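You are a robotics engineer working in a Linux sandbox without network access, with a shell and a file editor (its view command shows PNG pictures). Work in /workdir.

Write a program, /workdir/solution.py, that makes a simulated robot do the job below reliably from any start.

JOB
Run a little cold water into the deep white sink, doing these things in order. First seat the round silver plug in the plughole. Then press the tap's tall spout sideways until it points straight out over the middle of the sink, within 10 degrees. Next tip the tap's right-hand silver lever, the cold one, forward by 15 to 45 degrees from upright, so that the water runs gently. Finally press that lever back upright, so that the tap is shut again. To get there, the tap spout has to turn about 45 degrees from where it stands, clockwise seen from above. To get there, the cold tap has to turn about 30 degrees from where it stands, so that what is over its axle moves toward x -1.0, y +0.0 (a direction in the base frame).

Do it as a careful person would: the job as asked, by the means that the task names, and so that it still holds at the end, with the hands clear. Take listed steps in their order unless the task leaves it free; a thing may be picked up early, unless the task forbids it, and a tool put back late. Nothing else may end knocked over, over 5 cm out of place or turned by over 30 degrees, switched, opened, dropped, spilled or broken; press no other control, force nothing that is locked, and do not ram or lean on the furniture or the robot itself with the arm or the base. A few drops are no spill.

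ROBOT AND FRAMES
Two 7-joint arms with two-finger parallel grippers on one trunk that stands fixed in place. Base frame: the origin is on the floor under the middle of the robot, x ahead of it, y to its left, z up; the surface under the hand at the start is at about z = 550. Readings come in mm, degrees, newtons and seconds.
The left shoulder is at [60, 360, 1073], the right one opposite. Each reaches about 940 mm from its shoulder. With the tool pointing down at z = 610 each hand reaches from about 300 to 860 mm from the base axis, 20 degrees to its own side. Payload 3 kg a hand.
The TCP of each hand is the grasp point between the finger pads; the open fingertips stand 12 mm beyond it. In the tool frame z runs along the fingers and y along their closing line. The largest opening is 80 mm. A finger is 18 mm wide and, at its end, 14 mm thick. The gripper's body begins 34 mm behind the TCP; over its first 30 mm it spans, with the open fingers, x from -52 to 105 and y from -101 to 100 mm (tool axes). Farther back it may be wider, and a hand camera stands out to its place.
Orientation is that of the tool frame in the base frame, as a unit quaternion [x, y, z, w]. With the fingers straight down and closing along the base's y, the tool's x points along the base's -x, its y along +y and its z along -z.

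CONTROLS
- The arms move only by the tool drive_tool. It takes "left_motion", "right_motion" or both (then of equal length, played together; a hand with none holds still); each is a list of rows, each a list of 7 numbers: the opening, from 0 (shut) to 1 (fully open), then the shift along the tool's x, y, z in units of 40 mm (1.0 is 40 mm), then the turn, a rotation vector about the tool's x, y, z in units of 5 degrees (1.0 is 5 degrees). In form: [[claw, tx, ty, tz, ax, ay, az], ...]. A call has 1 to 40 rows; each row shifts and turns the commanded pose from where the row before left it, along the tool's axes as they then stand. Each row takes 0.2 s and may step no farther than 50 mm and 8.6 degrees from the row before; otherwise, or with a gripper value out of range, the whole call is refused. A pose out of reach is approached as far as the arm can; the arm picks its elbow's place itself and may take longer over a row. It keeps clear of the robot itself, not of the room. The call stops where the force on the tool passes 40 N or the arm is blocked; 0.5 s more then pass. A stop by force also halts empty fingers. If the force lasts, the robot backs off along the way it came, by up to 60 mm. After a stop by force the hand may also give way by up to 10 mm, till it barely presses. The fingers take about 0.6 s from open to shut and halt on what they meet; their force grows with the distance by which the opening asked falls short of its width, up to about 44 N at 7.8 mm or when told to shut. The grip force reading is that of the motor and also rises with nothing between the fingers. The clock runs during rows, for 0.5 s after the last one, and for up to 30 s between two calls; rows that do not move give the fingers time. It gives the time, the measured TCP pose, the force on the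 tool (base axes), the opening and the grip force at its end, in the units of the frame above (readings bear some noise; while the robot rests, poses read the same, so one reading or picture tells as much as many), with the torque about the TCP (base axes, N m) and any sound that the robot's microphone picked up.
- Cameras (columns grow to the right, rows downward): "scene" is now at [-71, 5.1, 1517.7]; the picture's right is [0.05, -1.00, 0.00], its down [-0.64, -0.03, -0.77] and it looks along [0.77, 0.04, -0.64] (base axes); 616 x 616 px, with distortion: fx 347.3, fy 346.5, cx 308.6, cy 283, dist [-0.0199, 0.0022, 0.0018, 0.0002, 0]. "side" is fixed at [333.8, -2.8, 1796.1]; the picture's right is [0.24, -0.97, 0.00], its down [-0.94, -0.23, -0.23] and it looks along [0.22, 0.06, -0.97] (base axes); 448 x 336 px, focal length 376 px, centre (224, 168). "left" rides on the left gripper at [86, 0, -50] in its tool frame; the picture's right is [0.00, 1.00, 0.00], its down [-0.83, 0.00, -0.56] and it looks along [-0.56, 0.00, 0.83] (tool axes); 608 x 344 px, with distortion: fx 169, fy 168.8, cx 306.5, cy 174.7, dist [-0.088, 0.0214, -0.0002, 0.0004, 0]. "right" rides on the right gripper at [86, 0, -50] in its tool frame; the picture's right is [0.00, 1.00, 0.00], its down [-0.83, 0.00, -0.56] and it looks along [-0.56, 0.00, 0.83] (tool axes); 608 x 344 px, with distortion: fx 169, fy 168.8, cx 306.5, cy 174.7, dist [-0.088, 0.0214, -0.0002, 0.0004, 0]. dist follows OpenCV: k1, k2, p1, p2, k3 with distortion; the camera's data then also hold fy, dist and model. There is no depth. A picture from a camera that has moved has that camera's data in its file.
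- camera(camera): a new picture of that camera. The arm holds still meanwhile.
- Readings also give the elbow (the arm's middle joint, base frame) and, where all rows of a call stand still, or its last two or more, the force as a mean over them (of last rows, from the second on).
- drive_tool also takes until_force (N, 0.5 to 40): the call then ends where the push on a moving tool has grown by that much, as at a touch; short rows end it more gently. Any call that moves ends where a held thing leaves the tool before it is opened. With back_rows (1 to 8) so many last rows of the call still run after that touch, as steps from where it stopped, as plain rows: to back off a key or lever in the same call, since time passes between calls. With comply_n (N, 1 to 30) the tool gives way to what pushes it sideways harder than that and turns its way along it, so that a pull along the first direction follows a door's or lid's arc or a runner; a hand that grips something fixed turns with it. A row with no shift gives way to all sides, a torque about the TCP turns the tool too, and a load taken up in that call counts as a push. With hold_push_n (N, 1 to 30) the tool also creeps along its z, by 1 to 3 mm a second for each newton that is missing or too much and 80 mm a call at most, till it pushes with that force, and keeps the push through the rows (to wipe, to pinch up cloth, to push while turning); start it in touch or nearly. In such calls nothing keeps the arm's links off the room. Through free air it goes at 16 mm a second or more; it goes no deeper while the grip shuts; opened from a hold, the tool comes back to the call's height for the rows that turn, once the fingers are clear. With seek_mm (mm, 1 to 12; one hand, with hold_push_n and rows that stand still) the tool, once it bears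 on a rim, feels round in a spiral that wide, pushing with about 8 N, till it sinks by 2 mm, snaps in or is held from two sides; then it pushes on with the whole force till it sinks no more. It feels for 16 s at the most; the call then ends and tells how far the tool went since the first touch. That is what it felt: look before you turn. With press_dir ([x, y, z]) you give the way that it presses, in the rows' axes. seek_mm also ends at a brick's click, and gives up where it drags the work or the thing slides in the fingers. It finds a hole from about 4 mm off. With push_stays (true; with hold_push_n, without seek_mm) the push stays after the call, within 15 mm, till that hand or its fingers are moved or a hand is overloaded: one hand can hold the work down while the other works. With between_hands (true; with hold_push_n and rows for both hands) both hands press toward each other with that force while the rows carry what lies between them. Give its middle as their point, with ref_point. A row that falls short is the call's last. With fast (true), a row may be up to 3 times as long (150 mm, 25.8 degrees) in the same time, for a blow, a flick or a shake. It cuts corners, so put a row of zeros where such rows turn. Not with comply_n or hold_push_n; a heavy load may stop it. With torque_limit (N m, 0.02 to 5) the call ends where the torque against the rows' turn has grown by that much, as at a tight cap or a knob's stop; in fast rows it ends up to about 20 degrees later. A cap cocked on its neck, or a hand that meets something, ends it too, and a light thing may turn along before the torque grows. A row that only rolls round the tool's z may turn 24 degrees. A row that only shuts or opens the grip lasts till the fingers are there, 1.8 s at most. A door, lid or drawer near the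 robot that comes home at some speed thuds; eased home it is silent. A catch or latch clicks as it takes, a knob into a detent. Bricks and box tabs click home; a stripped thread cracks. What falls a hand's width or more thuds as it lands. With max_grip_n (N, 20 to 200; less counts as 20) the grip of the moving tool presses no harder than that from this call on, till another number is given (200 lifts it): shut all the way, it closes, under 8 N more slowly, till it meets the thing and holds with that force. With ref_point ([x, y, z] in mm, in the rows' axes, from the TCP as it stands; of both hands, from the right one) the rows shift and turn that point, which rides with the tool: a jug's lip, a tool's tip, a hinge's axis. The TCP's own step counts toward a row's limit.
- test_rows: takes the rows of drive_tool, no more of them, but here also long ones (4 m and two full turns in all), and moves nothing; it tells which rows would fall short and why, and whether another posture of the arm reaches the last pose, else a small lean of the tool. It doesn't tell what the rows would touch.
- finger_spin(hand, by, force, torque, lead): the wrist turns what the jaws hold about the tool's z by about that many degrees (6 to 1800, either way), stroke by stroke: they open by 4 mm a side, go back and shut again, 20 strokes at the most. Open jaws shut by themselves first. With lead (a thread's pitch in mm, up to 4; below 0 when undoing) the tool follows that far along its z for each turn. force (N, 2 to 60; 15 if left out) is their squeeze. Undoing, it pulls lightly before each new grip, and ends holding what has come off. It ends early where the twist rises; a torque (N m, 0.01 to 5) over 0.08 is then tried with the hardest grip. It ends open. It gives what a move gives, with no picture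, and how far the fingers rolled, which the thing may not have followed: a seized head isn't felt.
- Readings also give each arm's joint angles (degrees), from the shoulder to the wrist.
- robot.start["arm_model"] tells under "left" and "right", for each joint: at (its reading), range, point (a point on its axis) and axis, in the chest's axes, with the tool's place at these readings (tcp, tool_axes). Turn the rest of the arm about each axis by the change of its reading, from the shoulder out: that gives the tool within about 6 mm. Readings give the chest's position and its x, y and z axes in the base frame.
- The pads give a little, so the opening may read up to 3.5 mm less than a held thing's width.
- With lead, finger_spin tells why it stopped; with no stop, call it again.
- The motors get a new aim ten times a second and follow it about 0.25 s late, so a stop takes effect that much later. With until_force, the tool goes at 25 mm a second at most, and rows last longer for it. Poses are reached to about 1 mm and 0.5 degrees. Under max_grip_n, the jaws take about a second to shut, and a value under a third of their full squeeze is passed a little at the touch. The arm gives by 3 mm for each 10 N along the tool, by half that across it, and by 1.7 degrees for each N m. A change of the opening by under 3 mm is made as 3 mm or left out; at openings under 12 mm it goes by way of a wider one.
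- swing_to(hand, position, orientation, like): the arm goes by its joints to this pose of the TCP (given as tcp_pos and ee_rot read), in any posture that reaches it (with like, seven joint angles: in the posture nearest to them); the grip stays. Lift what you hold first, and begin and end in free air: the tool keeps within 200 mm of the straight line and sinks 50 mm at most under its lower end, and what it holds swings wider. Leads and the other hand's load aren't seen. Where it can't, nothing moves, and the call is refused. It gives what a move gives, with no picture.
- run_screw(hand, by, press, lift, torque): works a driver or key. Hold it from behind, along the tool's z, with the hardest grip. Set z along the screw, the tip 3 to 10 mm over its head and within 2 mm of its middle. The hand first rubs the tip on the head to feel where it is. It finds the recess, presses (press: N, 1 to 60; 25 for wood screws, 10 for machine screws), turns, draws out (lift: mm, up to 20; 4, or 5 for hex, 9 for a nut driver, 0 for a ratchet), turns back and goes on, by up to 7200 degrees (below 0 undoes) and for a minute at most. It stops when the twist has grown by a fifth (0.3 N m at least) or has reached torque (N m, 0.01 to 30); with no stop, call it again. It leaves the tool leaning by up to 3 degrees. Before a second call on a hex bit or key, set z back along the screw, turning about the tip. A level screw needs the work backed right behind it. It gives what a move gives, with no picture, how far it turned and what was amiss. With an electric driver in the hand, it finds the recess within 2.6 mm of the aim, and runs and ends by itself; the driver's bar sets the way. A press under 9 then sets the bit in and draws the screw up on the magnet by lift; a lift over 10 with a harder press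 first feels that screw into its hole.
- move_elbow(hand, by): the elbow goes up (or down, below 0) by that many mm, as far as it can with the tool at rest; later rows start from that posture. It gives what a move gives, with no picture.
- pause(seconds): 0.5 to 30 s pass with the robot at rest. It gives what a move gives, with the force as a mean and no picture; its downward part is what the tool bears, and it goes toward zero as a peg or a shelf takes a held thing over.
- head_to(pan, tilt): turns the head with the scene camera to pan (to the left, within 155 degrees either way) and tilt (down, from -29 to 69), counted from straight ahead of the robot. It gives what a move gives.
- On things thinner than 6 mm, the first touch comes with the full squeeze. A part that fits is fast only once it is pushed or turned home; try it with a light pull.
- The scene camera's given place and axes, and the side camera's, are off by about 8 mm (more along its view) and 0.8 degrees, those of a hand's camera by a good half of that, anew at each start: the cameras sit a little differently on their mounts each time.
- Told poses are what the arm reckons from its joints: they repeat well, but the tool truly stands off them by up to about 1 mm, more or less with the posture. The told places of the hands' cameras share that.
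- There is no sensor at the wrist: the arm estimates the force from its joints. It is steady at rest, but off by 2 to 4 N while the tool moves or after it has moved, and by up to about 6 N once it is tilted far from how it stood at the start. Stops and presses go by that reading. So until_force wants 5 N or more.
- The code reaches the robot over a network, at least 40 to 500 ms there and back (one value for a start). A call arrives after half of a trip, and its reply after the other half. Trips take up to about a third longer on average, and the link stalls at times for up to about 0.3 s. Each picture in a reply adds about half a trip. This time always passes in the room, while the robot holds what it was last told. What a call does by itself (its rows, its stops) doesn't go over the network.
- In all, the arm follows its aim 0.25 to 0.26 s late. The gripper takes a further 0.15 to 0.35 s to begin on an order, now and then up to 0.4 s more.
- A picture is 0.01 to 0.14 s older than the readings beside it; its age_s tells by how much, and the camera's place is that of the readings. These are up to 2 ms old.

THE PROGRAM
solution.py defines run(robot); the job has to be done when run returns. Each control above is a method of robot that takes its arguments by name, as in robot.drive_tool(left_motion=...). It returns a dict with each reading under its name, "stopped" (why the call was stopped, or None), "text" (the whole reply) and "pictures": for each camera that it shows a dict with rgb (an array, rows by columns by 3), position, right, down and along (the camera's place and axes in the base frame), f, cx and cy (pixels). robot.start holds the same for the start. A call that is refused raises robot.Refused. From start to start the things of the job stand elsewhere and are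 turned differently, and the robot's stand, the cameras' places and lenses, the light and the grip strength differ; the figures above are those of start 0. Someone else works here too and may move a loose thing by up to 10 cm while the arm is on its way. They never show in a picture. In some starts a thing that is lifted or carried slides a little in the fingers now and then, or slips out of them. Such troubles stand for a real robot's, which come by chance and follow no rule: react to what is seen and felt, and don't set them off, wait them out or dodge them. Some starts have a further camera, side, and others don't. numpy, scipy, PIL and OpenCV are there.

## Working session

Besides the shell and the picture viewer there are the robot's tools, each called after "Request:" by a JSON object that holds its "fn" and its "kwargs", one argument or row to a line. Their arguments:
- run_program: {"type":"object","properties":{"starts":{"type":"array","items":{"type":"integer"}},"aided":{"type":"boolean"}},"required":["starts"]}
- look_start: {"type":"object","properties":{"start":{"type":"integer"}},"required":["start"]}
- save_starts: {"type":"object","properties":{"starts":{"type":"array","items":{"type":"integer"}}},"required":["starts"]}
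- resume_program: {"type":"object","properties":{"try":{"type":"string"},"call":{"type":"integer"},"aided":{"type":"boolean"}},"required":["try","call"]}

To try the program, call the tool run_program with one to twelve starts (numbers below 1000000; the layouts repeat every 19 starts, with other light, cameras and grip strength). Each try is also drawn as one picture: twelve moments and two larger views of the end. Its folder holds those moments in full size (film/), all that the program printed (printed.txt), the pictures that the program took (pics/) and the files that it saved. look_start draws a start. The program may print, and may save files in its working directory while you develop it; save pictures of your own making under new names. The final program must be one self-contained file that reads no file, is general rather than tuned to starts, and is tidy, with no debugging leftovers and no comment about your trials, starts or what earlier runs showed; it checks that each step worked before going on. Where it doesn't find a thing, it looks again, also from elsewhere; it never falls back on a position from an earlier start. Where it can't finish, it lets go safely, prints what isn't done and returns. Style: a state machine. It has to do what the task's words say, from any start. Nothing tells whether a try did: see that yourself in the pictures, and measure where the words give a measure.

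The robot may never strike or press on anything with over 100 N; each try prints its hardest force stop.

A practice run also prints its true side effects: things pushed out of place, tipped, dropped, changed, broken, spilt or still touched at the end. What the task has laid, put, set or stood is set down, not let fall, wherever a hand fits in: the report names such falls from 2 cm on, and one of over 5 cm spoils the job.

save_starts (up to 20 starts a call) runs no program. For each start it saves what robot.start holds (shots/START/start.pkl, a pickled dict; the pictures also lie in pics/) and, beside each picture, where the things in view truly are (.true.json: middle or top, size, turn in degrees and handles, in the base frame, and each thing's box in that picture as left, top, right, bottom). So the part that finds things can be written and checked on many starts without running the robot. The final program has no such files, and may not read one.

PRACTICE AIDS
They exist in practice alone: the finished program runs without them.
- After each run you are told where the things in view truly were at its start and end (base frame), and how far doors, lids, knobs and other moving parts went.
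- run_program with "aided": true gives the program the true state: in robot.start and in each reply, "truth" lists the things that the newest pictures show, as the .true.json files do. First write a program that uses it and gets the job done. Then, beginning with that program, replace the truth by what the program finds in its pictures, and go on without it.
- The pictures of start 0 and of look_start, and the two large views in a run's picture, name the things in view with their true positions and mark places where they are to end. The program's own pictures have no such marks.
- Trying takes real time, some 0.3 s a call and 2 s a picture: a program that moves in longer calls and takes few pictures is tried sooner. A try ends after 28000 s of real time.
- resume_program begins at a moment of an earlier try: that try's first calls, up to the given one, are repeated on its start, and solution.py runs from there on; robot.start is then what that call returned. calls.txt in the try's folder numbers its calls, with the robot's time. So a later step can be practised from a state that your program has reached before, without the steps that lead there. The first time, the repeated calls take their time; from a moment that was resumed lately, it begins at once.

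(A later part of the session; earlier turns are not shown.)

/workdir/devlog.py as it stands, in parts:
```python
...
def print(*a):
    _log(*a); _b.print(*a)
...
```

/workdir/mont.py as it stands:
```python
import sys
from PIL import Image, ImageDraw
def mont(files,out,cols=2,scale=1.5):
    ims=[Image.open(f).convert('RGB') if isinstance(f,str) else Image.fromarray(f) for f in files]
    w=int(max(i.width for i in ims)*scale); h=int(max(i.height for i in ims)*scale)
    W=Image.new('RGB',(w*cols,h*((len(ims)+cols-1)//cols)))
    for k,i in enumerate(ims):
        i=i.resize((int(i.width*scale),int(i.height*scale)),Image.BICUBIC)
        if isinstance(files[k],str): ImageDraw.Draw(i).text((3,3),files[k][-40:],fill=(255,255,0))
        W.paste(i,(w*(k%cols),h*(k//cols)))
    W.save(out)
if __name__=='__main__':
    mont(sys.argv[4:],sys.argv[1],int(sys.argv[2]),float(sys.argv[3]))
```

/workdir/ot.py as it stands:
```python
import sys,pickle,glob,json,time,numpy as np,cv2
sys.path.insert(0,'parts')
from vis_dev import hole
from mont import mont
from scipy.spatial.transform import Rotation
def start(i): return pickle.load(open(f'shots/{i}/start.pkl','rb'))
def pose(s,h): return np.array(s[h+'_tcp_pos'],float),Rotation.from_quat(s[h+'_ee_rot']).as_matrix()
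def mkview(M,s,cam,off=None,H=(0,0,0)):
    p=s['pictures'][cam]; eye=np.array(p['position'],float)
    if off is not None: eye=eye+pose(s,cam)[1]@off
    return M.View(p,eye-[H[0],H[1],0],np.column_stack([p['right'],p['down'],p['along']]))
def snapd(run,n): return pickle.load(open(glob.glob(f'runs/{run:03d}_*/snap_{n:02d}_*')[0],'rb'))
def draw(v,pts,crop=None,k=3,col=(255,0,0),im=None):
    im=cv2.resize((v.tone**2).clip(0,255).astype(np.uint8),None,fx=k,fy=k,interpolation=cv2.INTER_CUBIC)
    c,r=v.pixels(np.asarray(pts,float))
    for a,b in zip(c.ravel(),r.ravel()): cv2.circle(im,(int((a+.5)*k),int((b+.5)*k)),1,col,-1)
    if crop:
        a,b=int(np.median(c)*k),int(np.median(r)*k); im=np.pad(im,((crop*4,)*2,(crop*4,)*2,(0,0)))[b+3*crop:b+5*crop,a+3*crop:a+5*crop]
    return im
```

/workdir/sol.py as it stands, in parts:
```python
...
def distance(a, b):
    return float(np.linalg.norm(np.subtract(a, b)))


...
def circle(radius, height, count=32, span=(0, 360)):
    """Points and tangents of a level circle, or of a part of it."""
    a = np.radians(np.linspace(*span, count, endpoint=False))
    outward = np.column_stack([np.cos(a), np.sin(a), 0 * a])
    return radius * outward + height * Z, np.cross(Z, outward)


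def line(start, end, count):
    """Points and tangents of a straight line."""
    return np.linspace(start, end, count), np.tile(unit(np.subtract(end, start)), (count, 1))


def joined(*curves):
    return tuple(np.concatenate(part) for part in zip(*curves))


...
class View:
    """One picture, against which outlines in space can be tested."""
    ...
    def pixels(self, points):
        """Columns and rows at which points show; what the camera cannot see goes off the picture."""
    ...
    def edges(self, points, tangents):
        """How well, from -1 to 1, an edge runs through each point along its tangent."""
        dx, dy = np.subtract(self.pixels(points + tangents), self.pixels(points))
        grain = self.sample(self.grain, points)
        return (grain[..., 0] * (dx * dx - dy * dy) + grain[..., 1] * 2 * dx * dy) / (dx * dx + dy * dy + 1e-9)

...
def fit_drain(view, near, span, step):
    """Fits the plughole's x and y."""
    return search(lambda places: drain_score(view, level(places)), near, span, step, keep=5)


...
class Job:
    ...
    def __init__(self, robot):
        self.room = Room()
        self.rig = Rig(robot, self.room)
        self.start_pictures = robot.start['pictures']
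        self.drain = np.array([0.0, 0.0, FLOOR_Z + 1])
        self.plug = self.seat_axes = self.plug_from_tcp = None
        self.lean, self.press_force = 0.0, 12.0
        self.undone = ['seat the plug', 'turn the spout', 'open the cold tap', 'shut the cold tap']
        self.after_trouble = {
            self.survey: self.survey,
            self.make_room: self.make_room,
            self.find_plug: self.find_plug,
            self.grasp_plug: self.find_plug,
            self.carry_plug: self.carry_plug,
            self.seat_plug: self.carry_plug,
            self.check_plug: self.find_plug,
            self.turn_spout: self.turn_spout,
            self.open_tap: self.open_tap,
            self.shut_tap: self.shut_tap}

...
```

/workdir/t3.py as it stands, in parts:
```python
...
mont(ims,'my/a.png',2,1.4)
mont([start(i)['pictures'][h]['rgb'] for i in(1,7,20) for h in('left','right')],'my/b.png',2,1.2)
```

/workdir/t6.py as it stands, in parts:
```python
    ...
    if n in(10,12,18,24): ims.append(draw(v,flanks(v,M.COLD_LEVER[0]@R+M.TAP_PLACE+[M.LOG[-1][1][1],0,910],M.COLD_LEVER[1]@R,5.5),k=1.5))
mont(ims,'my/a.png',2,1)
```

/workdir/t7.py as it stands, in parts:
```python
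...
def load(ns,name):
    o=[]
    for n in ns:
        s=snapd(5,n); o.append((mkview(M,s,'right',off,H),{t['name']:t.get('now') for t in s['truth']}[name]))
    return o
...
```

Request:
{"fn": "run_program", "kwargs": {
  "starts": [2,3,4,5,6,7,8,9],
  "aided": true
}}

```text
start 2: the program ran to its end; ended at 91 s after 40 calls; force stops 0; side effects: none; picture: runs/008_start2/film.png
truly, at the start (base frame, mm): plug middle [734.0, 120.0, 873.0], turned -90.0 degrees; deep sink plug hole top [465.0, -100.0, 550.0], turned -90.0 degrees; tap spout middle [682.0, -155.0, 1130.0], turned to 45.0 degrees (shut 0.0, open 60.0); cold tap middle [737.0, -164.0, 931.0], turned to -0.0 degrees (shut 0.0, open 85.0); mangle pressure screw middle [770.0, -630.0, 1201.0], turned to 0.0 degrees (shut 0.0, open 270.0); mangle roller yoke middle [770.0, -630.0, 1092.0], slid to 0.0 (shut 0.0, open 4.0); carousel peg middle [820.0, -497.0, 1545.0], turned to -0.0 degrees (shut 0.0, open 17.0); mangle top roller middle [770.0, -630.0, 1052.0], turned to 0.0 degrees (shut 0.0, open 360.0); hot tap middle [737.0, -37.0, 931.0], turned to 0.0 degrees (shut 0.0, open 85.0)
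truly, at the end (base frame, mm): plug middle [463.0, -102.0, 564.0], turned -90.0 degrees; deep sink plug hole top [465.0, -100.0, 550.0], turned -90.0 degrees; tap spout middle [659.0, -101.0, 1130.0], turned to 0.6 degrees (shut 0.0, open 60.0); cold tap middle [737.0, -164.0, 931.0], turned to -0.0 degrees (shut 0.0, open 85.0); heated airer switch middle [577.0, 230.0, 1416.0], turned to -10.0 degrees (shut -10.0, open 10.0); mangle pressure screw middle [770.0, -630.0, 1201.0], turned to 0.0 degrees (shut 0.0, open 270.0); hot tap middle [737.0, -37.0, 931.0], turned to 0.0 degrees (shut 0.0, open 85.0); mangle roller yoke middle [770.0, -630.0, 1092.0], slid to 0.0 (shut 0.0, open 4.0); mangle top roller middle [770.0, -630.0, 1052.0], turned to 0.0 degrees (shut 0.0, open 360.0)
truly, parts that move: tap spout turns from 0 (shut) to 60 (open) degrees: 45 at the start, 0.6 to 45 on the way, 0.6 at the end; cold tap turns from 0 (shut) to 85 (open) degrees: -0 at the start, -0 to 30.5 on the way, -0 at the end; mangle pressure screw turns from 0 (shut) to 270 (open) degrees: 0 at the start, 0 to 0 on the way, 0 at the end; mangle roller yoke slides from 0 (shut) to 4 (open) mm: 0 at the start, 0 to 0 on the way, 0 at the end; carousel peg turns from 0 (shut) to 17 (open) degrees: -0 at the start, -0 to -0 on the way, -0 at the end; mangle top roller turns from 0 (shut) to 360 (open) degrees: 0 at the start, 0 to 0 on the way, 0 at the end; hot tap turns from 0 (shut) to 85 (open) degrees: 0 at the start, 0 to 0 on the way, 0 at the end; carousel peg turns from 0 (shut) to 17 (open) degrees: -0 at the start, -0 to -0 on the way, -0 at the end
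The plug is seated, 2.7 mm from the middle.
The spout points out over the sink, 1 degrees off.
The cold lever leans forward by 29 degrees.
The cold lever is upright again.
The job is done.

start 3: the program ran to its end; ended at 89 s after 41 calls; force stops 0; side effects: none; picture: runs/008_start3/film.png
truly, at the start (base frame, mm): plug middle [734.0, 120.0, 873.0], turned -90.0 degrees; deep sink plug hole top [465.0, -100.0, 550.0], turned -90.0 degrees; tap spout middle [682.0, -155.0, 1130.0], turned to 45.0 degrees (shut 0.0, open 60.0); cold tap middle [737.0, -164.0, 931.0], turned to -0.0 degrees (shut 0.0, open 85.0); hot tap middle [737.0, -36.0, 931.0], turned to 0.0 degrees (shut 0.0, open 85.0); mangle pressure screw middle [770.0, -630.0, 1201.0], turned to 0.0 degrees (shut 0.0, open 270.0); mangle roller yoke middle [770.0, -630.0, 1092.0], slid to 0.0 (shut 0.0, open 4.0); hand towel middle [830.0, 461.0, 1312.0], its own corners [[821.0, 596.0, 1179.0], [814.0, 319.0, 1195.0], [848.0, 333.0, 1184.0], [834.0, 602.0, 1201.0]], 7% lying open; carousel peg middle [780.0, -547.0, 1545.0], turned to -0.0 degrees (shut 0.0, open 17.0); mangle top roller middle [770.0, -630.0, 1052.0], turned to 0.0 degrees (shut 0.0, open 360.0)
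truly, at the end (base frame, mm): plug middle [463.0, -101.0, 564.0], turned -84.0 degrees; deep sink plug hole top [465.0, -100.0, 550.0], turned -90.0 degrees; tap spout middle [659.0, -102.0, 1130.0], turned to 1.5 degrees (shut 0.0, open 60.0); cold tap middle [737.0, -164.0, 931.0], turned to -0.0 degrees (shut 0.0, open 85.0); heated airer switch middle [577.0, 230.0, 1416.0], turned to -10.0 degrees (shut -10.0, open 10.0); mangle pressure screw middle [770.0, -630.0, 1201.0], turned to 0.0 degrees (shut 0.0, open 270.0); hot tap middle [737.0, -36.0, 931.0], turned to 0.0 degrees (shut 0.0, open 85.0); mangle roller yoke middle [770.0, -630.0, 1092.0], slid to 0.0 (shut 0.0, open 4.0); mangle top roller middle [770.0, -630.0, 1052.0], turned to 0.0 degrees (shut 0.0, open 360.0)
truly, parts that move: tap spout turns from 0 (shut) to 60 (open) degrees: 45 at the start, 1.5 to 45 on the way, 1.5 at the end; cold tap turns from 0 (shut) to 85 (open) degrees: -0 at the start, -0 to 32.5 on the way, -0 at the end; hot tap turns from 0 (shut) to 85 (open) degrees: 0 at the start, 0 to 0 on the way, 0 at the end; mangle pressure screw turns from 0 (shut) to 270 (open) degrees: 0 at the start, 0 to 0 on the way, 0 at the end; mangle roller yoke slides from 0 (shut) to 4 (open) mm: 0 at the start, 0 to 0 on the way, 0 at the end; carousel peg turns from 0 (shut) to 17 (open) degrees: -0 at the start, -0 to -0 on the way, -0 at the end; mangle top roller turns from 0 (shut) to 360 (open) degrees: 0 at the start, 0 to 0 on the way, 0 at the end; carousel peg turns from 0 (shut) to 17 (open) degrees: -0 at the start, -0 to -0 on the way, -0 at the end
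The plug is seated, 2.7 mm from the middle.
The spout points out over the sink, 0 degrees off.
The cold lever leans forward by 32 degrees.
The cold lever is upright again.
The job is done.

start 4: the program ran to its end; ended at 87 s after 41 calls; force stops 0; side effects: none; picture: runs/008_start4/film.png
truly, at the start (base frame, mm): plug middle [734.0, 120.0, 873.0], turned -90.0 degrees; deep sink plug hole top [465.0, -100.0, 550.0], turned -90.0 degrees; tap spout middle [682.0, -155.0, 1130.0], turned to 45.0 degrees (shut 0.0, open 60.0); cold tap middle [737.0, -164.0, 931.0], turned to -0.0 degrees (shut 0.0, open 85.0); mangle pressure screw middle [770.0, -630.0, 1201.0], turned to 0.0 degrees (shut 0.0, open 270.0); carousel peg middle [765.0, -610.0, 1545.0], turned to -0.0 degrees (shut 0.0, open 17.0); mangle roller yoke middle [770.0, -630.0, 1092.0], slid to 0.0 (shut 0.0, open 4.0); hot tap middle [737.0, -37.0, 931.0], turned to 0.0 degrees (shut 0.0, open 85.0); mangle top roller middle [770.0, -630.0, 1052.0], turned to 0.0 degrees (shut 0.0, open 360.0)
truly, at the end (base frame, mm): plug middle [463.0, -102.0, 564.0], turned -90.0 degrees; deep sink plug hole top [465.0, -100.0, 550.0], turned -90.0 degrees; tap spout middle [659.0, -104.0, 1130.0], turned to 2.5 degrees (shut 0.0, open 60.0); cold tap middle [737.0, -164.0, 931.0], turned to -0.0 degrees (shut 0.0, open 85.0); heated airer switch middle [577.0, 230.0, 1416.0], turned to -10.0 degrees (shut -10.0, open 10.0); mangle pressure screw middle [770.0, -630.0, 1201.0], turned to 0.0 degrees (shut 0.0, open 270.0); hot tap middle [737.0, -37.0, 931.0], turned to 0.0 degrees (shut 0.0, open 85.0); mangle roller yoke middle [770.0, -630.0, 1092.0], slid to 0.0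 (shut 0.0, open 4.0); mangle top roller middle [770.0, -630.0, 1052.0], turned to 0.0 degrees (shut 0.0, open 360.0)
truly, parts that move: tap spout turns from 0 (shut) to 60 (open) degrees: 45 at the start, 2.5 to 45 on the way, 2.5 at the end; cold tap turns from 0 (shut) to 85 (open) degrees: -0 at the start, -0 to 31 on the way, -0 at the end; mangle pressure screw turns from 0 (shut) to 270 (open) degrees: 0 at the start, 0 to 0 on the way, 0 at the end; carousel peg turns from 0 (shut) to 17 (open) degrees: -0 at the start, -0 to -0 on the way, -0 at the end; mangle roller yoke slides from 0 (shut) to 4 (open) mm: 0 at the start, 0 to 0 on the way, 0 at the end; hot tap turns from 0 (shut) to 85 (open) degrees: 0 at the start, 0 to 0 on the way, 0 at the end; mangle top roller turns from 0 (shut) to 360 (open) degrees: 0 at the start, 0 to 0 on the way, 0 at the end; mangle crank turns from 0 (shut) to 360 (open) degrees: -0 at the start, -0 to -0 on the way, -0 at the end
The plug is seated, 2.7 mm from the middle.
The spout points out over the sink, 2 degrees off.
The cold lever leans forward by 31 degrees.
The cold lever is upright again.
The job is done.

start 5: the program ran to its end; ended at 115 s after 53 calls; force stops 0; side effects: none; picture: runs/008_start5/film.png
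truly, at the start (base frame, mm): plug middle [784.0, 220.0, 873.0], turned -90.0 degrees; deep sink plug hole top [515.0, 0.0, 550.0], turned -90.0 degrees; tap spout middle [732.0, -55.0, 1130.0], turned to 45.0 degrees (shut 0.0, open 60.0); cold tap middle [787.0, -64.0, 931.0], turned to -0.0 degrees (shut 0.0, open 85.0); hot tap middle [787.0, 63.0, 931.0], turned to 0.0 degrees (shut 0.0, open 85.0); mangle pressure screw middle [820.0, -530.0, 1201.0], turned to 0.0 degrees (shut 0.0, open 270.0)
truly, at the end (base frame, mm): plug middle [516.0, -2.0, 564.0], turned -90.0 degrees; deep sink plug hole top [515.0, 0.0, 550.0], turned -90.0 degrees; tap spout middle [709.0, -4.0, 1130.0], turned to 2.7 degrees (shut 0.0, open 60.0); cold tap middle [787.0, -64.0, 931.0], turned to -0.0 degrees (shut 0.0, open 85.0); heated airer switch middle [627.0, 330.0, 1416.0], turned to -10.0 degrees (shut -10.0, open 10.0); hot tap middle [787.0, 63.0, 931.0], turned to 0.0 degrees (shut 0.0, open 85.0); mangle roller yoke middle [820.0, -530.0, 1092.0], slid to 0.0 (shut 0.0, open 4.0); mangle top roller middle [820.0, -530.0, 1052.0], turned to 0.0 degrees (shut 0.0, open 360.0)
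truly, parts that move: tap spout turns from 0 (shut) to 60 (open) degrees: 45 at the start, 2.7 to 45 on the way, 2.7 at the end; cold tap turns from 0 (shut) to 85 (open) degrees: -0 at the start, -0 to 31.6 on the way, -0 at the end; hot tap turns from 0 (shut) to 85 (open) degrees: 0 at the start, 0 to 0 on the way, 0 at the end; mangle pressure screw turns from 0 (shut) to 270 (open) degrees: 0 at the start, 0 to 0 on the way, 0 at the end; mangle roller yoke slides from 0 (shut) to 4 (open) mm: 0 at the start, 0 to 0 on the way, 0 at the end; mangle top roller turns from 0 (shut) to 360 (open) degrees: 0 at the start, 0 to 0 on the way, 0 at the end; heated airer switch turns from -10 (shut) to 10 (open) degrees: -10 at the start, -10 to -10 on the way, -10 at the end; mangle crank turns from 0 (shut) to 360 (open) degrees: -0 at the start, -0 to -0 on the way, -0 at the end
The plug lies 4 mm off the plughole.
The plug is seated, 3.2 mm from the middle.
The spout points out over the sink, 3 degrees off.
The cold lever leans forward by 31 degrees.
The cold lever is upright again.
The job is done.

start 6: the program ran to its end; ended at 116 s after 53 calls; force stops 1, the hardest at 40 N; side effects: none; picture: runs/008_start6/film.png
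truly, at the start (base frame, mm): plug middle [734.0, 220.0, 873.0], turned -90.0 degrees; deep sink plug hole top [465.0, 0.0, 550.0], turned -90.0 degrees; tap spout middle [682.0, -55.0, 1130.0], turned to 45.0 degrees (shut 0.0, open 60.0); cold tap middle [737.0, -64.0, 931.0], turned to -0.0 degrees (shut 0.0, open 85.0); mangle pressure screw middle [770.0, -530.0, 1201.0], turned to 0.0 degrees (shut 0.0, open 270.0); hot tap middle [737.0, 64.0, 931.0], turned to 0.0 degrees (shut 0.0, open 85.0); mangle roller yoke middle [770.0, -530.0, 1092.0], slid to 0.0 (shut 0.0, open 4.0)
truly, at the end (base frame, mm): plug middle [463.0, -2.0, 564.0], turned -93.0 degrees; deep sink plug hole top [465.0, 0.0, 550.0], turned -90.0 degrees; tap spout middle [659.0, -1.0, 1130.0], turned to 0.8 degrees (shut 0.0, open 60.0); cold tap middle [737.0, -64.0, 931.0], turned to -0.0 degrees (shut 0.0, open 85.0); heated airer switch middle [577.0, 330.0, 1416.0], turned to -10.0 degrees (shut -10.0, open 10.0); mangle pressure screw middle [770.0, -530.0, 1201.0], turned to 0.0 degrees (shut 0.0, open 270.0); hot tap middle [737.0, 64.0, 931.0], turned to 0.0 degrees (shut 0.0, open 85.0); mangle roller yoke middle [770.0, -530.0, 1092.0], slid to 0.0 (shut 0.0, open 4.0); mangle top roller middle [770.0, -530.0, 1052.0], turned to 0.0 degrees (shut 0.0, open 360.0)
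truly, parts that move: tap spout turns from 0 (shut) to 60 (open) degrees: 45 at the start, 0.8 to 45 on the way, 0.8 at the end; cold tap turns from 0 (shut) to 85 (open) degrees: -0 at the start, -0 to 30.9 on the way, -0 at the end; mangle pressure screw turns from 0 (shut) to 270 (open) degrees: 0 at the start, 0 to 0 on the way, 0 at the end; hot tap turns from 0 (shut) to 85 (open) degrees: 0 at the start, 0 to 0 on the way, 0 at the end; mangle roller yoke slides from 0 (shut) to 4 (open) mm: 0 at the start, 0 to 0 on the way, 0 at the end; mangle top roller turns from 0 (shut) to 360 (open) degrees: 0 at the start, 0 to 0 on the way, 0 at the end; mangle crank turns from 0 (shut) to 360 (open) degrees: -0 at the start, -0 to -0 on the way, -0 at the end; heated airer switch turns from -10 (shut) to 10 (open) degrees: -10 at the start, -10 to -10 on the way, -10 at the end
The plug lies 4 mm off the plughole.
The plug is seated, 2.9 mm from the middle.
The spout points out over the sink, 1 degrees off.
The cold lever leans forward by 31 degrees.
The cold lever is upright again.
The job is done.

start 7: the program ran to its end; ended at 62 s after 42 calls; force stops 0; side effects: deep sink drain plug was dropped, not set down; picture: runs/008_start7/film.png
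truly, at the start (base frame, mm): plug middle [784.0, 270.0, 873.0], turned -90.0 degrees; deep sink plug hole top [515.0, 50.0, 550.0], turned -90.0 degrees; tap spout middle [732.0, -5.0, 1130.0], turned to 45.0 degrees (shut 0.0, open 60.0); cold tap middle [787.0, -14.0, 931.0], turned to -0.0 degrees (shut 0.0, open 85.0); heated airer switch middle [627.0, 380.0, 1416.0], turned to -10.0 degrees (shut -10.0, open 10.0); mangle pressure screw middle [820.0, -480.0, 1201.0], turned to 0.0 degrees (shut 0.0, open 270.0); mangle roller yoke middle [820.0, -480.0, 1092.0], slid to 0.0 (shut 0.0, open 4.0); mangle top roller middle [820.0, -480.0, 1052.0], turned to 0.0 degrees (shut 0.0, open 360.0); hot tap middle [787.0, 113.0, 931.0], turned to 0.0 degrees (shut 0.0, open 85.0); carousel peg middle [830.0, -398.0, 1545.0], turned to -0.0 degrees (shut 0.0, open 17.0); mangle crank middle [820.0, -493.0, 995.0], turned to -0.0 degrees (shut 0.0, open 360.0); carousel peg middle [815.0, -460.0, 1545.0], turned to -0.0 degrees (shut 0.0, open 17.0); carousel peg middle [870.0, -347.0, 1545.0], turned to -0.0 degrees (shut 0.0, open 17.0)
truly, at the end (base frame, mm): plug middle [320.0, 122.0, 563.0], turned -163.0 degrees; deep sink plug hole top [515.0, 50.0, 550.0], turned -90.0 degrees; tap spout middle [732.0, -5.0, 1130.0], turned to 45.0 degrees (shut 0.0, open 60.0); cold tap middle [787.0, -14.0, 931.0], turned to -0.0 degrees (shut 0.0, open 85.0); heated airer switch middle [627.0, 380.0, 1416.0], turned to -10.0 degrees (shut -10.0, open 10.0); mangle pressure screw middle [820.0, -480.0, 1201.0], turned to 0.0 degrees (shut 0.0, open 270.0); hot tap middle [787.0, 113.0, 931.0], turned to 0.0 degrees (shut 0.0, open 85.0)
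truly, parts that move: tap spout turns from 0 (shut) to 60 (open) degrees: 45 at the start, 45 to 45 on the way, 45 at the end; cold tap turns from 0 (shut) to 85 (open) degrees: -0 at the start, -0 to -0 on the way, -0 at the end; heated airer switch turns from -10 (shut) to 10 (open) degrees: -10 at the start, -10 to -10 on the way, -10 at the end; mangle pressure screw turns from 0 (shut) to 270 (open) degrees: 0 at the start, 0 to 0 on the way, 0 at the end; mangle roller yoke slides from 0 (shut) to 4 (open) mm: 0 at the start, 0 to 0 on the way, 0 at the end; mangle top roller turns from 0 (shut) to 360 (open) degrees: 0 at the start, 0 to 0 on the way, 0 at the end; hot tap turns from 0 (shut) to 85 (open) degrees: 0 at the start, 0 to 0 on the way, 0 at the end; carousel peg turns from 0 (shut) to 17 (open) degrees: -0 at the start, -0 to -0 on the way, -0 at the end
The plug is not where it was seen.
carry_plug: the left hand was stopped on its way
The plug has left the fingers.
grasp_plug: the hand has no room at the plug
grasp_plug: the hand has no room at the plug
grasp_plug: the hand has no room at the plug
grasp_plug: the hand has no room at the plug
Not done: seat the plug, turn the spout, open the cold tap, shut the cold tap

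start 8: the program ran to its end; ended at 99 s after 40 calls; force stops 0; side effects: none; picture: runs/008_start8/film.png
truly, at the start (base frame, mm): plug middle [834.0, 220.0, 873.0], turned -90.0 degrees; deep sink plug hole top [565.0, 0.0, 550.0], turned -90.0 degrees; tap spout middle [782.0, -55.0, 1130.0], turned to 45.0 degrees (shut 0.0, open 60.0); cold tap middle [837.0, -64.0, 931.0], turned to -0.0 degrees (shut 0.0, open 85.0); hot tap middle [837.0, 63.0, 931.0], turned to 0.0 degrees (shut 0.0, open 85.0)
truly, at the end (base frame, mm): plug middle [564.0, -2.0, 564.0], turned -90.0 degrees; deep sink plug hole top [565.0, 0.0, 550.0], turned -90.0 degrees; tap spout middle [759.0, 0.0, 1130.0], turned to -0.1 degrees (shut 0.0, open 60.0); cold tap middle [837.0, -64.0, 931.0], turned to -0.0 degrees (shut 0.0, open 85.0); heated airer switch middle [677.0, 330.0, 1416.0], turned to -10.0 degrees (shut -10.0, open 10.0); hot tap middle [837.0, 63.0, 931.0], turned to 0.0 degrees (shut 0.0, open 85.0); mangle roller yoke middle [870.0, -530.0, 1092.0], slid to 0.0 (shut 0.0, open 4.0); mangle top roller middle [870.0, -530.0, 1052.0], turned to 0.0 degrees (shut 0.0, open 360.0)
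truly, parts that move: tap spout turns from 0 (shut) to 60 (open) degrees: 45 at the start, -0.1 to 45 on the way, -0.1 at the end; cold tap turns from 0 (shut) to 85 (open) degrees: -0 at the start, -0 to 31.9 on the way, -0 at the end; hot tap turns from 0 (shut) to 85 (open) degrees: 0 at the start, 0 to 0 on the way, 0 at the end; mangle pressure screw turns from 0 (shut) to 270 (open) degrees: 0 at the start, 0 to 0 on the way, 0 at the end; mangle roller yoke slides from 0 (shut) to 4 (open) mm: 0 at the start, 0 to 0 on the way, 0 at the end; mangle top roller turns from 0 (shut) to 360 (open) degrees: 0 at the start, 0 to 0 on the way, 0 at the end; heated airer switch turns from -10 (shut) to 10 (open) degrees: -10 at the start, -10 to -10 on the way, -10 at the end; mangle crank turns from 0 (shut) to 360 (open) degrees: -0 at the start, -0 to -0 on the way, -0 at the end
The plug is seated, 2.9 mm from the middle.
The spout points out over the sink, -0 degrees off.
The cold lever leans forward by 31 degrees.
The cold lever is upright again.
The job is done.

start 9: the program ran to its end; ended at 134 s after 75 calls; force stops 0; side effects: none; picture: runs/008_start9/film.png
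truly, at the start (base frame, mm): plug middle [734.0, 170.0, 873.0], turned -90.0 degrees; deep sink plug hole top [465.0, -50.0, 550.0], turned -90.0 degrees; tap spout middle [682.0, -105.0, 1130.0], turned to 45.0 degrees (shut 0.0, open 60.0); cold tap middle [737.0, -114.0, 931.0], turned to -0.0 degrees (shut 0.0, open 85.0); heated airer switch middle [577.0, 280.0, 1416.0], turned to -10.0 degrees (shut -10.0, open 10.0); mangle pressure screw middle [770.0, -580.0, 1201.0], turned to 0.0 degrees (shut 0.0, open 270.0)
truly, at the end (base frame, mm): plug middle [461.0, -53.0, 564.0], turned -90.0 degrees; deep sink plug hole top [465.0, -50.0, 550.0], turned -90.0 degrees; tap spout middle [682.0, -105.0, 1130.0], turned to 45.0 degrees (shut 0.0, open 60.0); cold tap middle [737.0, -114.0, 931.0], turned to -0.0 degrees (shut 0.0, open 85.0); heated airer switch middle [577.0, 280.0, 1416.0], turned to -10.0 degrees (shut -10.0, open 10.0); mangle pressure screw middle [770.0, -580.0, 1201.0], turned to 0.0 degrees (shut 0.0, open 270.0); hot tap middle [737.0, 14.0, 931.0], turned to 0.0 degrees (shut 0.0, open 85.0); mangle roller yoke middle [770.0, -580.0, 1092.0], slid to 0.0 (shut 0.0, open 4.0)
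truly, parts that move: tap spout turns from 0 (shut) to 60 (open) degrees: 45 at the start, 45 to 45 on the way, 45 at the end; cold tap turns from 0 (shut) to 85 (open) degrees: -0 at the start, -0 to -0 on the way, -0 at the end; heated airer switch turns from -10 (shut) to 10 (open) degrees: -10 at the start, -10 to -10 on the way, -10 at the end; mangle pressure screw turns from 0 (shut) to 270 (open) degrees: 0 at the start, 0 to 0 on the way, 0 at the end; mangle roller yoke slides from 0 (shut) to 4 (open) mm: 0 at the start, 0 to 0 on the way, 0 at the end; hot tap turns from 0 (shut) to 85 (open) degrees: 0 at the start, 0 to 0 on the way, 0 at the end
The plug lies 4 mm off the plughole.
The plug lies 4 mm off the plughole.
The plug lies 4 mm off the plughole.
The plug lies 5 mm off the plughole.
The plug lies 5 mm off the plughole.
The plug lies 4 mm off the plughole.
Not done: seat the plug, turn the spout, open the cold tap, shut the cold tap
```

```bash
cd /workdir; echo 7; cut -c1-250 runs/008_start7/dev.txt | sed -n 9,45p; echo 9; grep -n -E "TRUTH|fit_|STOP" runs/008_start9/dev.txt | sed -n 9,26p | cut -c1-170; echo 6; grep -n -B2 -A1 "STOP" runs/008_start6/dev.txt | cut -c1-260
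```

```text
7
   r to [-50.0, -330.0, 1250.0] at [-50.2, -329.9, 1249.1] gap 187.6 t 2.2 F [0.1, 0.1, -0.6] op 80.0 q [6, -28, 5, 120, 2, 87, 11]   
   l to [34.4, 167.1, 1080.0] at [33.5, 167.0, 1080.5] gap 61.6 t 4.0 F [-0.3, -0.5, -1.3] op 80.0 q [9, -8, 6, 126, 1, 62, 15]   
   l to [266.9, 217.1, 938.0] at [266.8, 216.9, 936.6] gap 31.7 t 6.5 F [-0.1, -1.5, -2.8] op 48.1 q [5, 39, 3, 81, -2, 60, 7]   
    TRUTH 6 [('plug', [287.2, 175.0, 873.0], 0), ('deep sink plug hole', [7.4, -7.9, 550.0], ''), ('tap spout', 45.0, ''), ('cold tap', -0.0, '')]
    fit_plug ([250.6, 235.0, 860.0], 0.14)
The plug is not where it was seen.
    fit_plug ([286.2, 175.7, 860.0], 0.46)
    fit_plug ([160.0, -201.0, 550.0], 0.2)
   l to [286.2, 175.7, 938.0] at [286.7, 176.3, 938.4] gap 28.1 t 9.4 F [-0.3, -0.8, -1.4] op 48.1 q [-3, 42, 16, 79, -6, 55, -50]   
    TRUTH 7 [('plug', [287.2, 175.0, 873.0], 0), ('deep sink plug hole', [7.4, -7.9, 550.0], ''), ('tap spout', 45.0, ''), ('cold tap', -0.0, '')]
    fit_plug ([288.5, 175.8, 860.0], 0.56)
   l to [288.5, 175.8, 883.0] at [289.0, 176.1, 883.5] gap 39.5 t 12.8 F [0.2, -2.1, 1.2] op 48.1 q [-3, 47, 16, 79, -6, 50, -49] {'until_force': 12}  
   l to [288.9, 176.0, 938.0] at [288.2, 176.3, 938.8] gap 46.5 t 15.9 F [1.8, 0.2, -3.0] op 19.1 q [-3, 42, 16, 78, -6, 56, -50]   
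   l to [0.0, 0.0, 675.0] at [152.3, 122.8, 936.0] gap 51.4 t 17.4 F [0.3, -1.7, -3.6] op 0.0 q [-3, 22, 20, 114, -3, 40, -44]  STOP stopped in row 5 (left hand): the held thing left the tool; the commanded pose is now the  ['heard:thud']
carry_plug: the left hand was stopped on its way
The plug has left the fingers.
   l to [140.0, 170.0, 1020.0] at [139.7, 170.4, 1020.0] gap 80.1 t 21.6 F [-0.6, -0.9, -5.1] op 47.7 q [3, 12, 10, 110, -3, 57, 14]   
    TRUTH 8 [('plug', [-188.8, 60.7, 563.0], 0), ('deep sink plug hole', [7.4, -7.9, 550.0], ''), ('tap spout', 45.0, ''), ('cold tap', -0.0, '')]
    fit_plug ([280.8, -222.9, 860.0], 0.29)
    fit_plug ([157.8, -223.5, 550.0], 0.17)
   l to [-80.0, 0.0, 930.0] at [-80.4, -1.2, 931.0] gap 120.8 t 24.4 F [-1.7, -0.6, -2.5] op 47.7 q [17, 0, 22, 141, 0, 38, 39]   
    TRUTH 9 [('plug', [-188.8, 60.7, 563.0], 0), ('deep sink plug hole', [7.4, -7.9, 550.0], ''), ('tap spout', 45.0, ''), ('cold tap', -0.0, '')]
    fit_plug ([278.5, -58.5, 860.0], 0.33)
    fit_plug ([-190.4, 65.6, 550.0], 0.48)
grasp_plug: the hand has no room at the plug
   l to [-80.0, -1.0, 938.0] at [-79.9, -1.1, 938.0] gap 138.2 t 27.1 F [1.1, -0.6, -2.5] op 47.7 q [17, 0, 22, 141, 0, 40, 38]   
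   l to [140.0, 170.0, 1020.0] at [139.8, 170.4, 1018.6] gap 105.1 t 29.6 F [-0.4, -3.6, -3.3] op 47.7 q [4, 13, 10, 110, -2, 58, 14]   
    TRUTH 10 [('plug', [-188.8, 60.7, 563.0], 0), ('deep sink plug hole', [7.4, -7.9, 550.0], ''), ('tap spout', 45.0, ''), ('cold tap', -0.0, '')]
    fit_plug ([278.9, -223.7, 860.0], 0.31)
    fit_plug ([-50.6, -60.2, 550.0], 0.16)
   l to [-80.0, 0.0, 930.0] at [-80.3, 0.7, 929.5] gap 121.2 t 32.5 F [0.7, 0.0, -3.9] op 47.7 q [18, 0, 22, 142, 0, 38, 39]   
    TRUTH 11 [('plug', [-188.8, 60.7, 563.0], 0), ('deep sink plug hole', [7.4, -7.9, 550.0], ''), ('tap spout', 45.0, ''), ('cold tap', -0.0, '')]
    fit_plug ([278.1, -59.6, 860.0], 0.31)
    fit_plug ([-190.4, 65.4, 550.0], 0.44)
grasp_plug: the hand has no room at the plug
   l to [-80.0, 0.6, 938.0] at [-80.2, -0.1, 938.2] gap 137.2 t 35.2 F [-0.5, -1.0, -1.6] op 47.7 q [18, -1, 22, 141, 0, 39, 39]   
   l to [140.0, 170.0, 1020.0] at [141.7, 170.3, 1019.3] gap 105.1 t 37.7 F [-0.1, -1.1, -2.3] op 47.7 q [4, 13, 9, 109, -2, 58, 13]   
9
12:    TRUTH 6 [('plug', [268.4, 224.3, 873.0], 0), ('deep sink plug hole', [1.6, 1.6, 550.0], ''), ('tap spout', 45.0, ''), ('cold tap', -0.0, '')]
13:    fit_plug ([267.3, 223.6, 860.0], 0.55)
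17:    TRUTH 7 [('plug', [0.6, -0.4, 666.0], 0), ('deep sink plug hole', [1.6, 1.6, 550.0], ''), ('tap spout', 45.0, ''), ('cold tap', -0.0, '')]
18:    fit_drain ([-0.5, 0.8], 0.91)
19:    fit_plug ([2.5, -0.6, 653.6], 0.38)
21:   l to [-3.6, 0.9, 554.9] at [-3.8, 0.2, 572.4] gap 85.5 t 25.4 F [-0.5, -0.4, 2.1] op 19.7 q [42, 64, 3, 103, -11, 13, 53] {'until_force': 22} STOP stopped in row 24
23:    TRUTH 8 [('plug', [-2.4, 0.6, 564.0], 0), ('deep sink plug hole', [1.6, 1.6, 550.0], ''), ('tap spout', 45.0, ''), ('cold tap', -0.0, '')]
24:    fit_plug ([-4.4, -0.5, 551.0], 0.59)
27:    TRUTH 9 [('plug', [-2.4, 0.6, 564.0], 0), ('deep sink plug hole', [1.6, 1.6, 550.0], ''), ('tap spout', 45.0, ''), ('cold tap', -0.0, '')]
28:    fit_plug ([-4.6, 0.0, 551.0], 0.57)
32:    TRUTH 10 [('plug', [0.6, 0.6, 665.0], 1), ('deep sink plug hole', [1.6, 1.6, 550.0], ''), ('tap spout', 45.0, ''), ('cold tap', -0.0, '')]
33:    fit_drain ([0.0, 0.6], 0.9)
34:    fit_plug ([2.8, 0.6, 653.0], 0.34)
36:   l to [-3.4, 1.1, 555.3] at [-3.2, 0.4, 573.4] gap 84.7 t 45.5 F [-1.7, -1.3, 2.5] op 19.7 q [42, 64, 2, 103, -10, 13, 52] {'until_force': 22} STOP stopped in row 23
38:    TRUTH 11 [('plug', [-2.4, 0.6, 564.0], 0), ('deep sink plug hole', [1.6, 1.6, 550.0], ''), ('tap spout', 45.0, ''), ('cold tap', -0.0, '')]
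39:    fit_plug ([-4.1, -0.4, 551.0], 0.6)
42:    TRUTH 12 [('plug', [-2.4, 0.6, 564.0], 0), ('deep sink plug hole', [1.6, 1.6, 550.0], ''), ('tap spout', 45.0, ''), ('cold tap', -0.0, '')]
43:    fit_plug ([-4.2, -0.4, 551.0], 0.53)
6
19-    fit_plug ([1.8, -0.4, 652.8], 0.34)
20-   l to [2.5, 1.6, 587.1] at [2.4, 1.3, 586.8] gap 92.1 t 20.8 F [-1.2, 0.0, 1.2] op 19.8 q [38, 60, 2, 112, -13, 9, 52]   
21:   l to [2.5, 1.6, 555.1] at [2.8, 0.6, 571.9] gap 94.5 t 26.6 F [-1.0, -0.9, 1.6] op 19.8 q [38, 62, 2, 110, -12, 8, 51] {'until_force': 22} STOP stopped in row 26 (left hand): the force on the tool passed its limit at 40 N (the reading 
22-   l to [2.8, 0.6, 628.0] at [2.0, 0.1, 627.5] gap 95.7 t 30.1 F [0.0, 1.7, -0.4] op 47.8 q [37, 53, 3, 116, -12, 11, 51]   
--
34-    fit_plug ([2.6, 1.8, 652.5], 0.32)
35-   l to [4.5, 1.6, 586.9] at [5.4, 1.0, 587.3] gap 95.4 t 42.6 F [-0.5, 0.3, -0.1] op 19.8 q [38, 60, 2, 111, -11, 9, 50]   
36:   l to [4.5, 1.6, 554.9] at [6.2, 0.6, 573.8] gap 96.1 t 48.2 F [-0.8, -1.2, 1.0] op 19.8 q [38, 62, 2, 110, -10, 8, 50] {'until_force': 22} STOP stopped in row 24 (left hand): the force on the tool changed by as much as was asked; the  
37-   l to [5.2, 1.5, 628.0] at [5.6, 1.6, 628.6] gap 96.9 t 51.6 F [0.5, 0.8, 0.7] op 47.8 q [38, 53, 2, 116, -10, 11, 49]   
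--
68-   r to [199.4, -73.8, 970.1] at [199.6, -74.3, 969.8] gap 38.8 t 97.7 F [0.5, -0.4, 0.4] op 0.0 q [57, 23, -37, 117, 91, 38, -130]   
69-   r to [244.9, -73.8, 978.0] at [243.5, -73.4, 980.0] gap 27.5 t 101.7 F [-5.0, 0.4, 1.4] op 0.0 q [53, 28, -37, 108, 87, 42, -124]   
70:   r to [270.9, -73.8, 978.0] at [255.6, -72.9, 979.7] gap 19.7 t 107.1 F [-6.6, -1.5, 2.0] op 0.0 q [52, 30, -36, 105, 87, 43, -123] {'until_force': 12.0} STOP stopped in row 23 (right hand): the force on the tool changed by as much as was asked; the 
71-   r to [240.6, -72.9, 979.7] at [242.4, -72.9, 978.1] gap inf t 108.5 F [1.1, 0.3, -0.8] op 0.0 q [53, 28, -36, 108, 87, 41, -125]   
```

View /workdir/runs/008_start7/film.png

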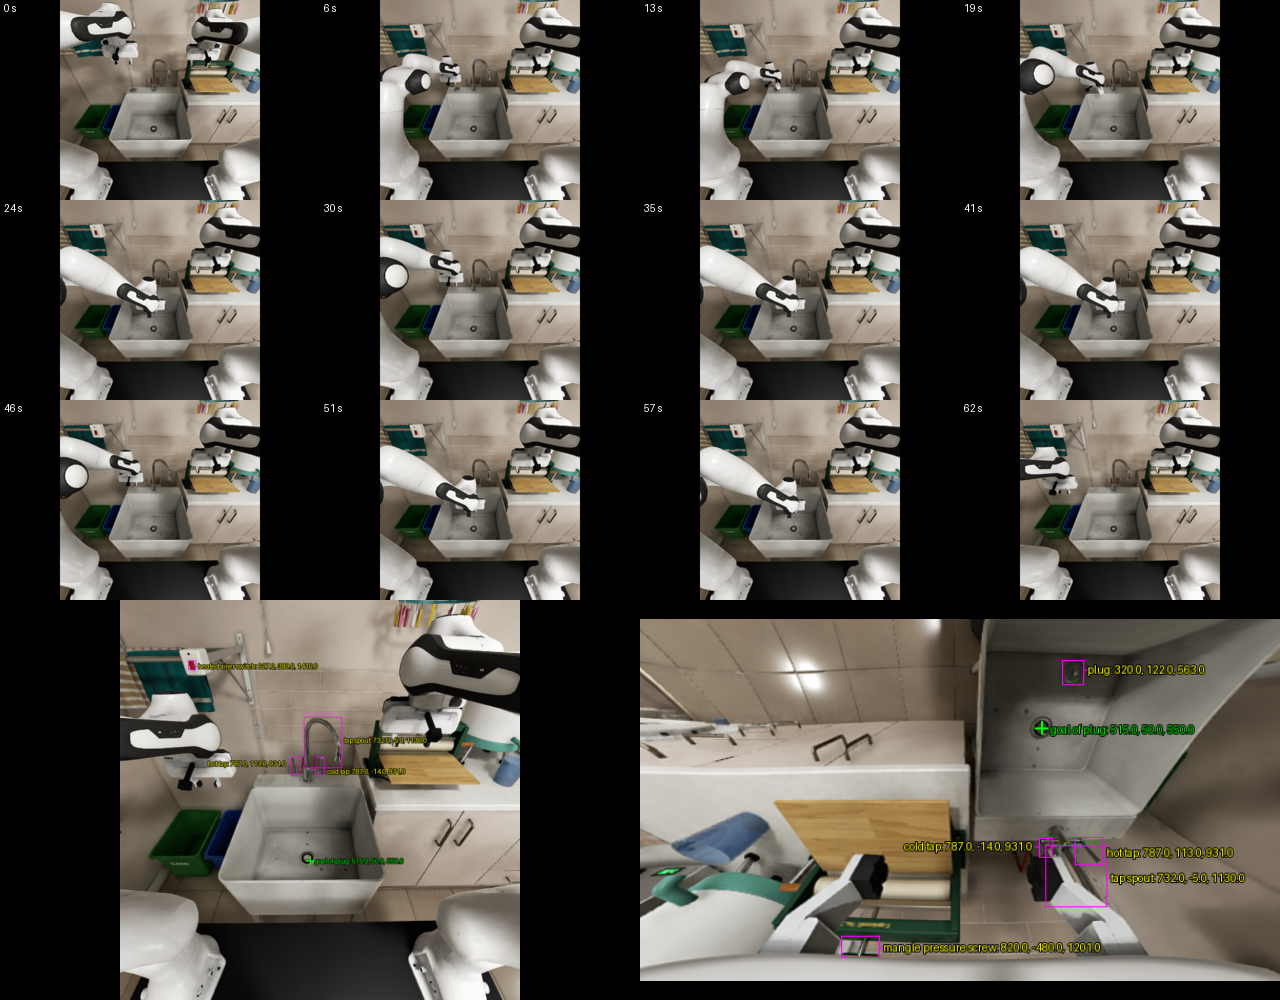

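```bash
cd /workdir && cat >> ot.py <<'EOF'
def recs(pat,tag):
    import sol as M
    for f in sorted(glob.glob(f'runs/{pat}/v*_{tag}.pkl')):
        r=pickle.load(open(f,'rb')); r['f']=f; r['v']=M.View(r['pic'],r['eye'],r['axes'])
        r['T']={t['name']:dict(t,p=(np.array(t.get('centre',t.get('top')))-r['origin'])@r['frame']) for t in r['truth'] or []}
        yield r
EOF
cat > t8.py <<'EOF'
from ot import *
import sol as M
from sol import *
np.set_printoptions(precision=1,suppress=True,linewidth=200)
G=[r for r in recs('00[78]*','grasp_plug') if r['T']['plug']['p'][2]>800 and distance(r['T']['plug']['p'][:2],r['pose'][0][:2])<15]; C=list(recs('00[78]*','check_plug')); Hd=list(recs('00[78]*','carry_plug'))
print(len(G),len(C),len(Hd))
print('drain err',np.array([fit_drain(r['v'],[0,0],20,2)[0]-r['T']['deep sink plug hole']['p'][:2] for r in Hd]).T)
def foot(r): return r['T']['plug']['p']-13.3*Z
ims=[]
rs=np.arange(2,40,.5); hs=np.arange(31,-5,-.5)
for S in(G,C[:10],Hd[:10]):
  for span in((120,240),(60,120),(-60,60)):
    P0,T=circle(1,0,10,span)
    if span[0]==60: P0,T=joined((P0,T),circle(1,0,10,(240,300)))
    A=np.mean([r['v'].edges(foot(r)+rs[None,:,None,None]*P0+hs[:,None,None,None]*Z,np.broadcast_to(T,(len(hs),len(rs),*T.shape))).mean(2) for r in S],0)
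    im=cv2.resize(cv2.applyColorMap((A.clip(0,.8)*318).astype(np.uint8),cv2.COLORMAP_TURBO)[...,::-1],None,fx=6,fy=6,interpolation=0)
    for x in(10,20,30,34): cv2.line(im,(int((x-2)*12+3),0),(int((x-2)*12+3),999),(255,255,255),1)
    for h in(0,4,10,20,27): cv2.line(im,(0,int((31-h)*12+3)),(999,int((31-h)*12+3)),(255,255,255),1)
    ims.append(im)
mont(ims,'my/a.png',3,.9)
def crop(r,w=75):
    c,ro=r['v'].pixels(foot(r)[None]+10*Z); c,ro=int(c[0]),int(ro[0]); return r['pic']['rgb'][max(ro-w+15,0):ro+w-15,c-w:c+w]
mont([crop(r) for r in G[:4]+C[:4]+Hd[:4]],'my/b.png',4,2.6)
EOF
python t8.py
```

```text
9 15 15
drain err [[-0.5 -1.  -0.3 -1.4 -0.8 -0.7 -1.9 -2.2  0.5 -2.1 -1.6 -1.5 -1.6 -1.2 -1.9]
 [-1.2 -0.6  0.  -0.6 -1.7 -1.9 -0.7 -0.5 -0.2 -0.9 -1.  -0.9 -1.  -1.  -1.3]]
```

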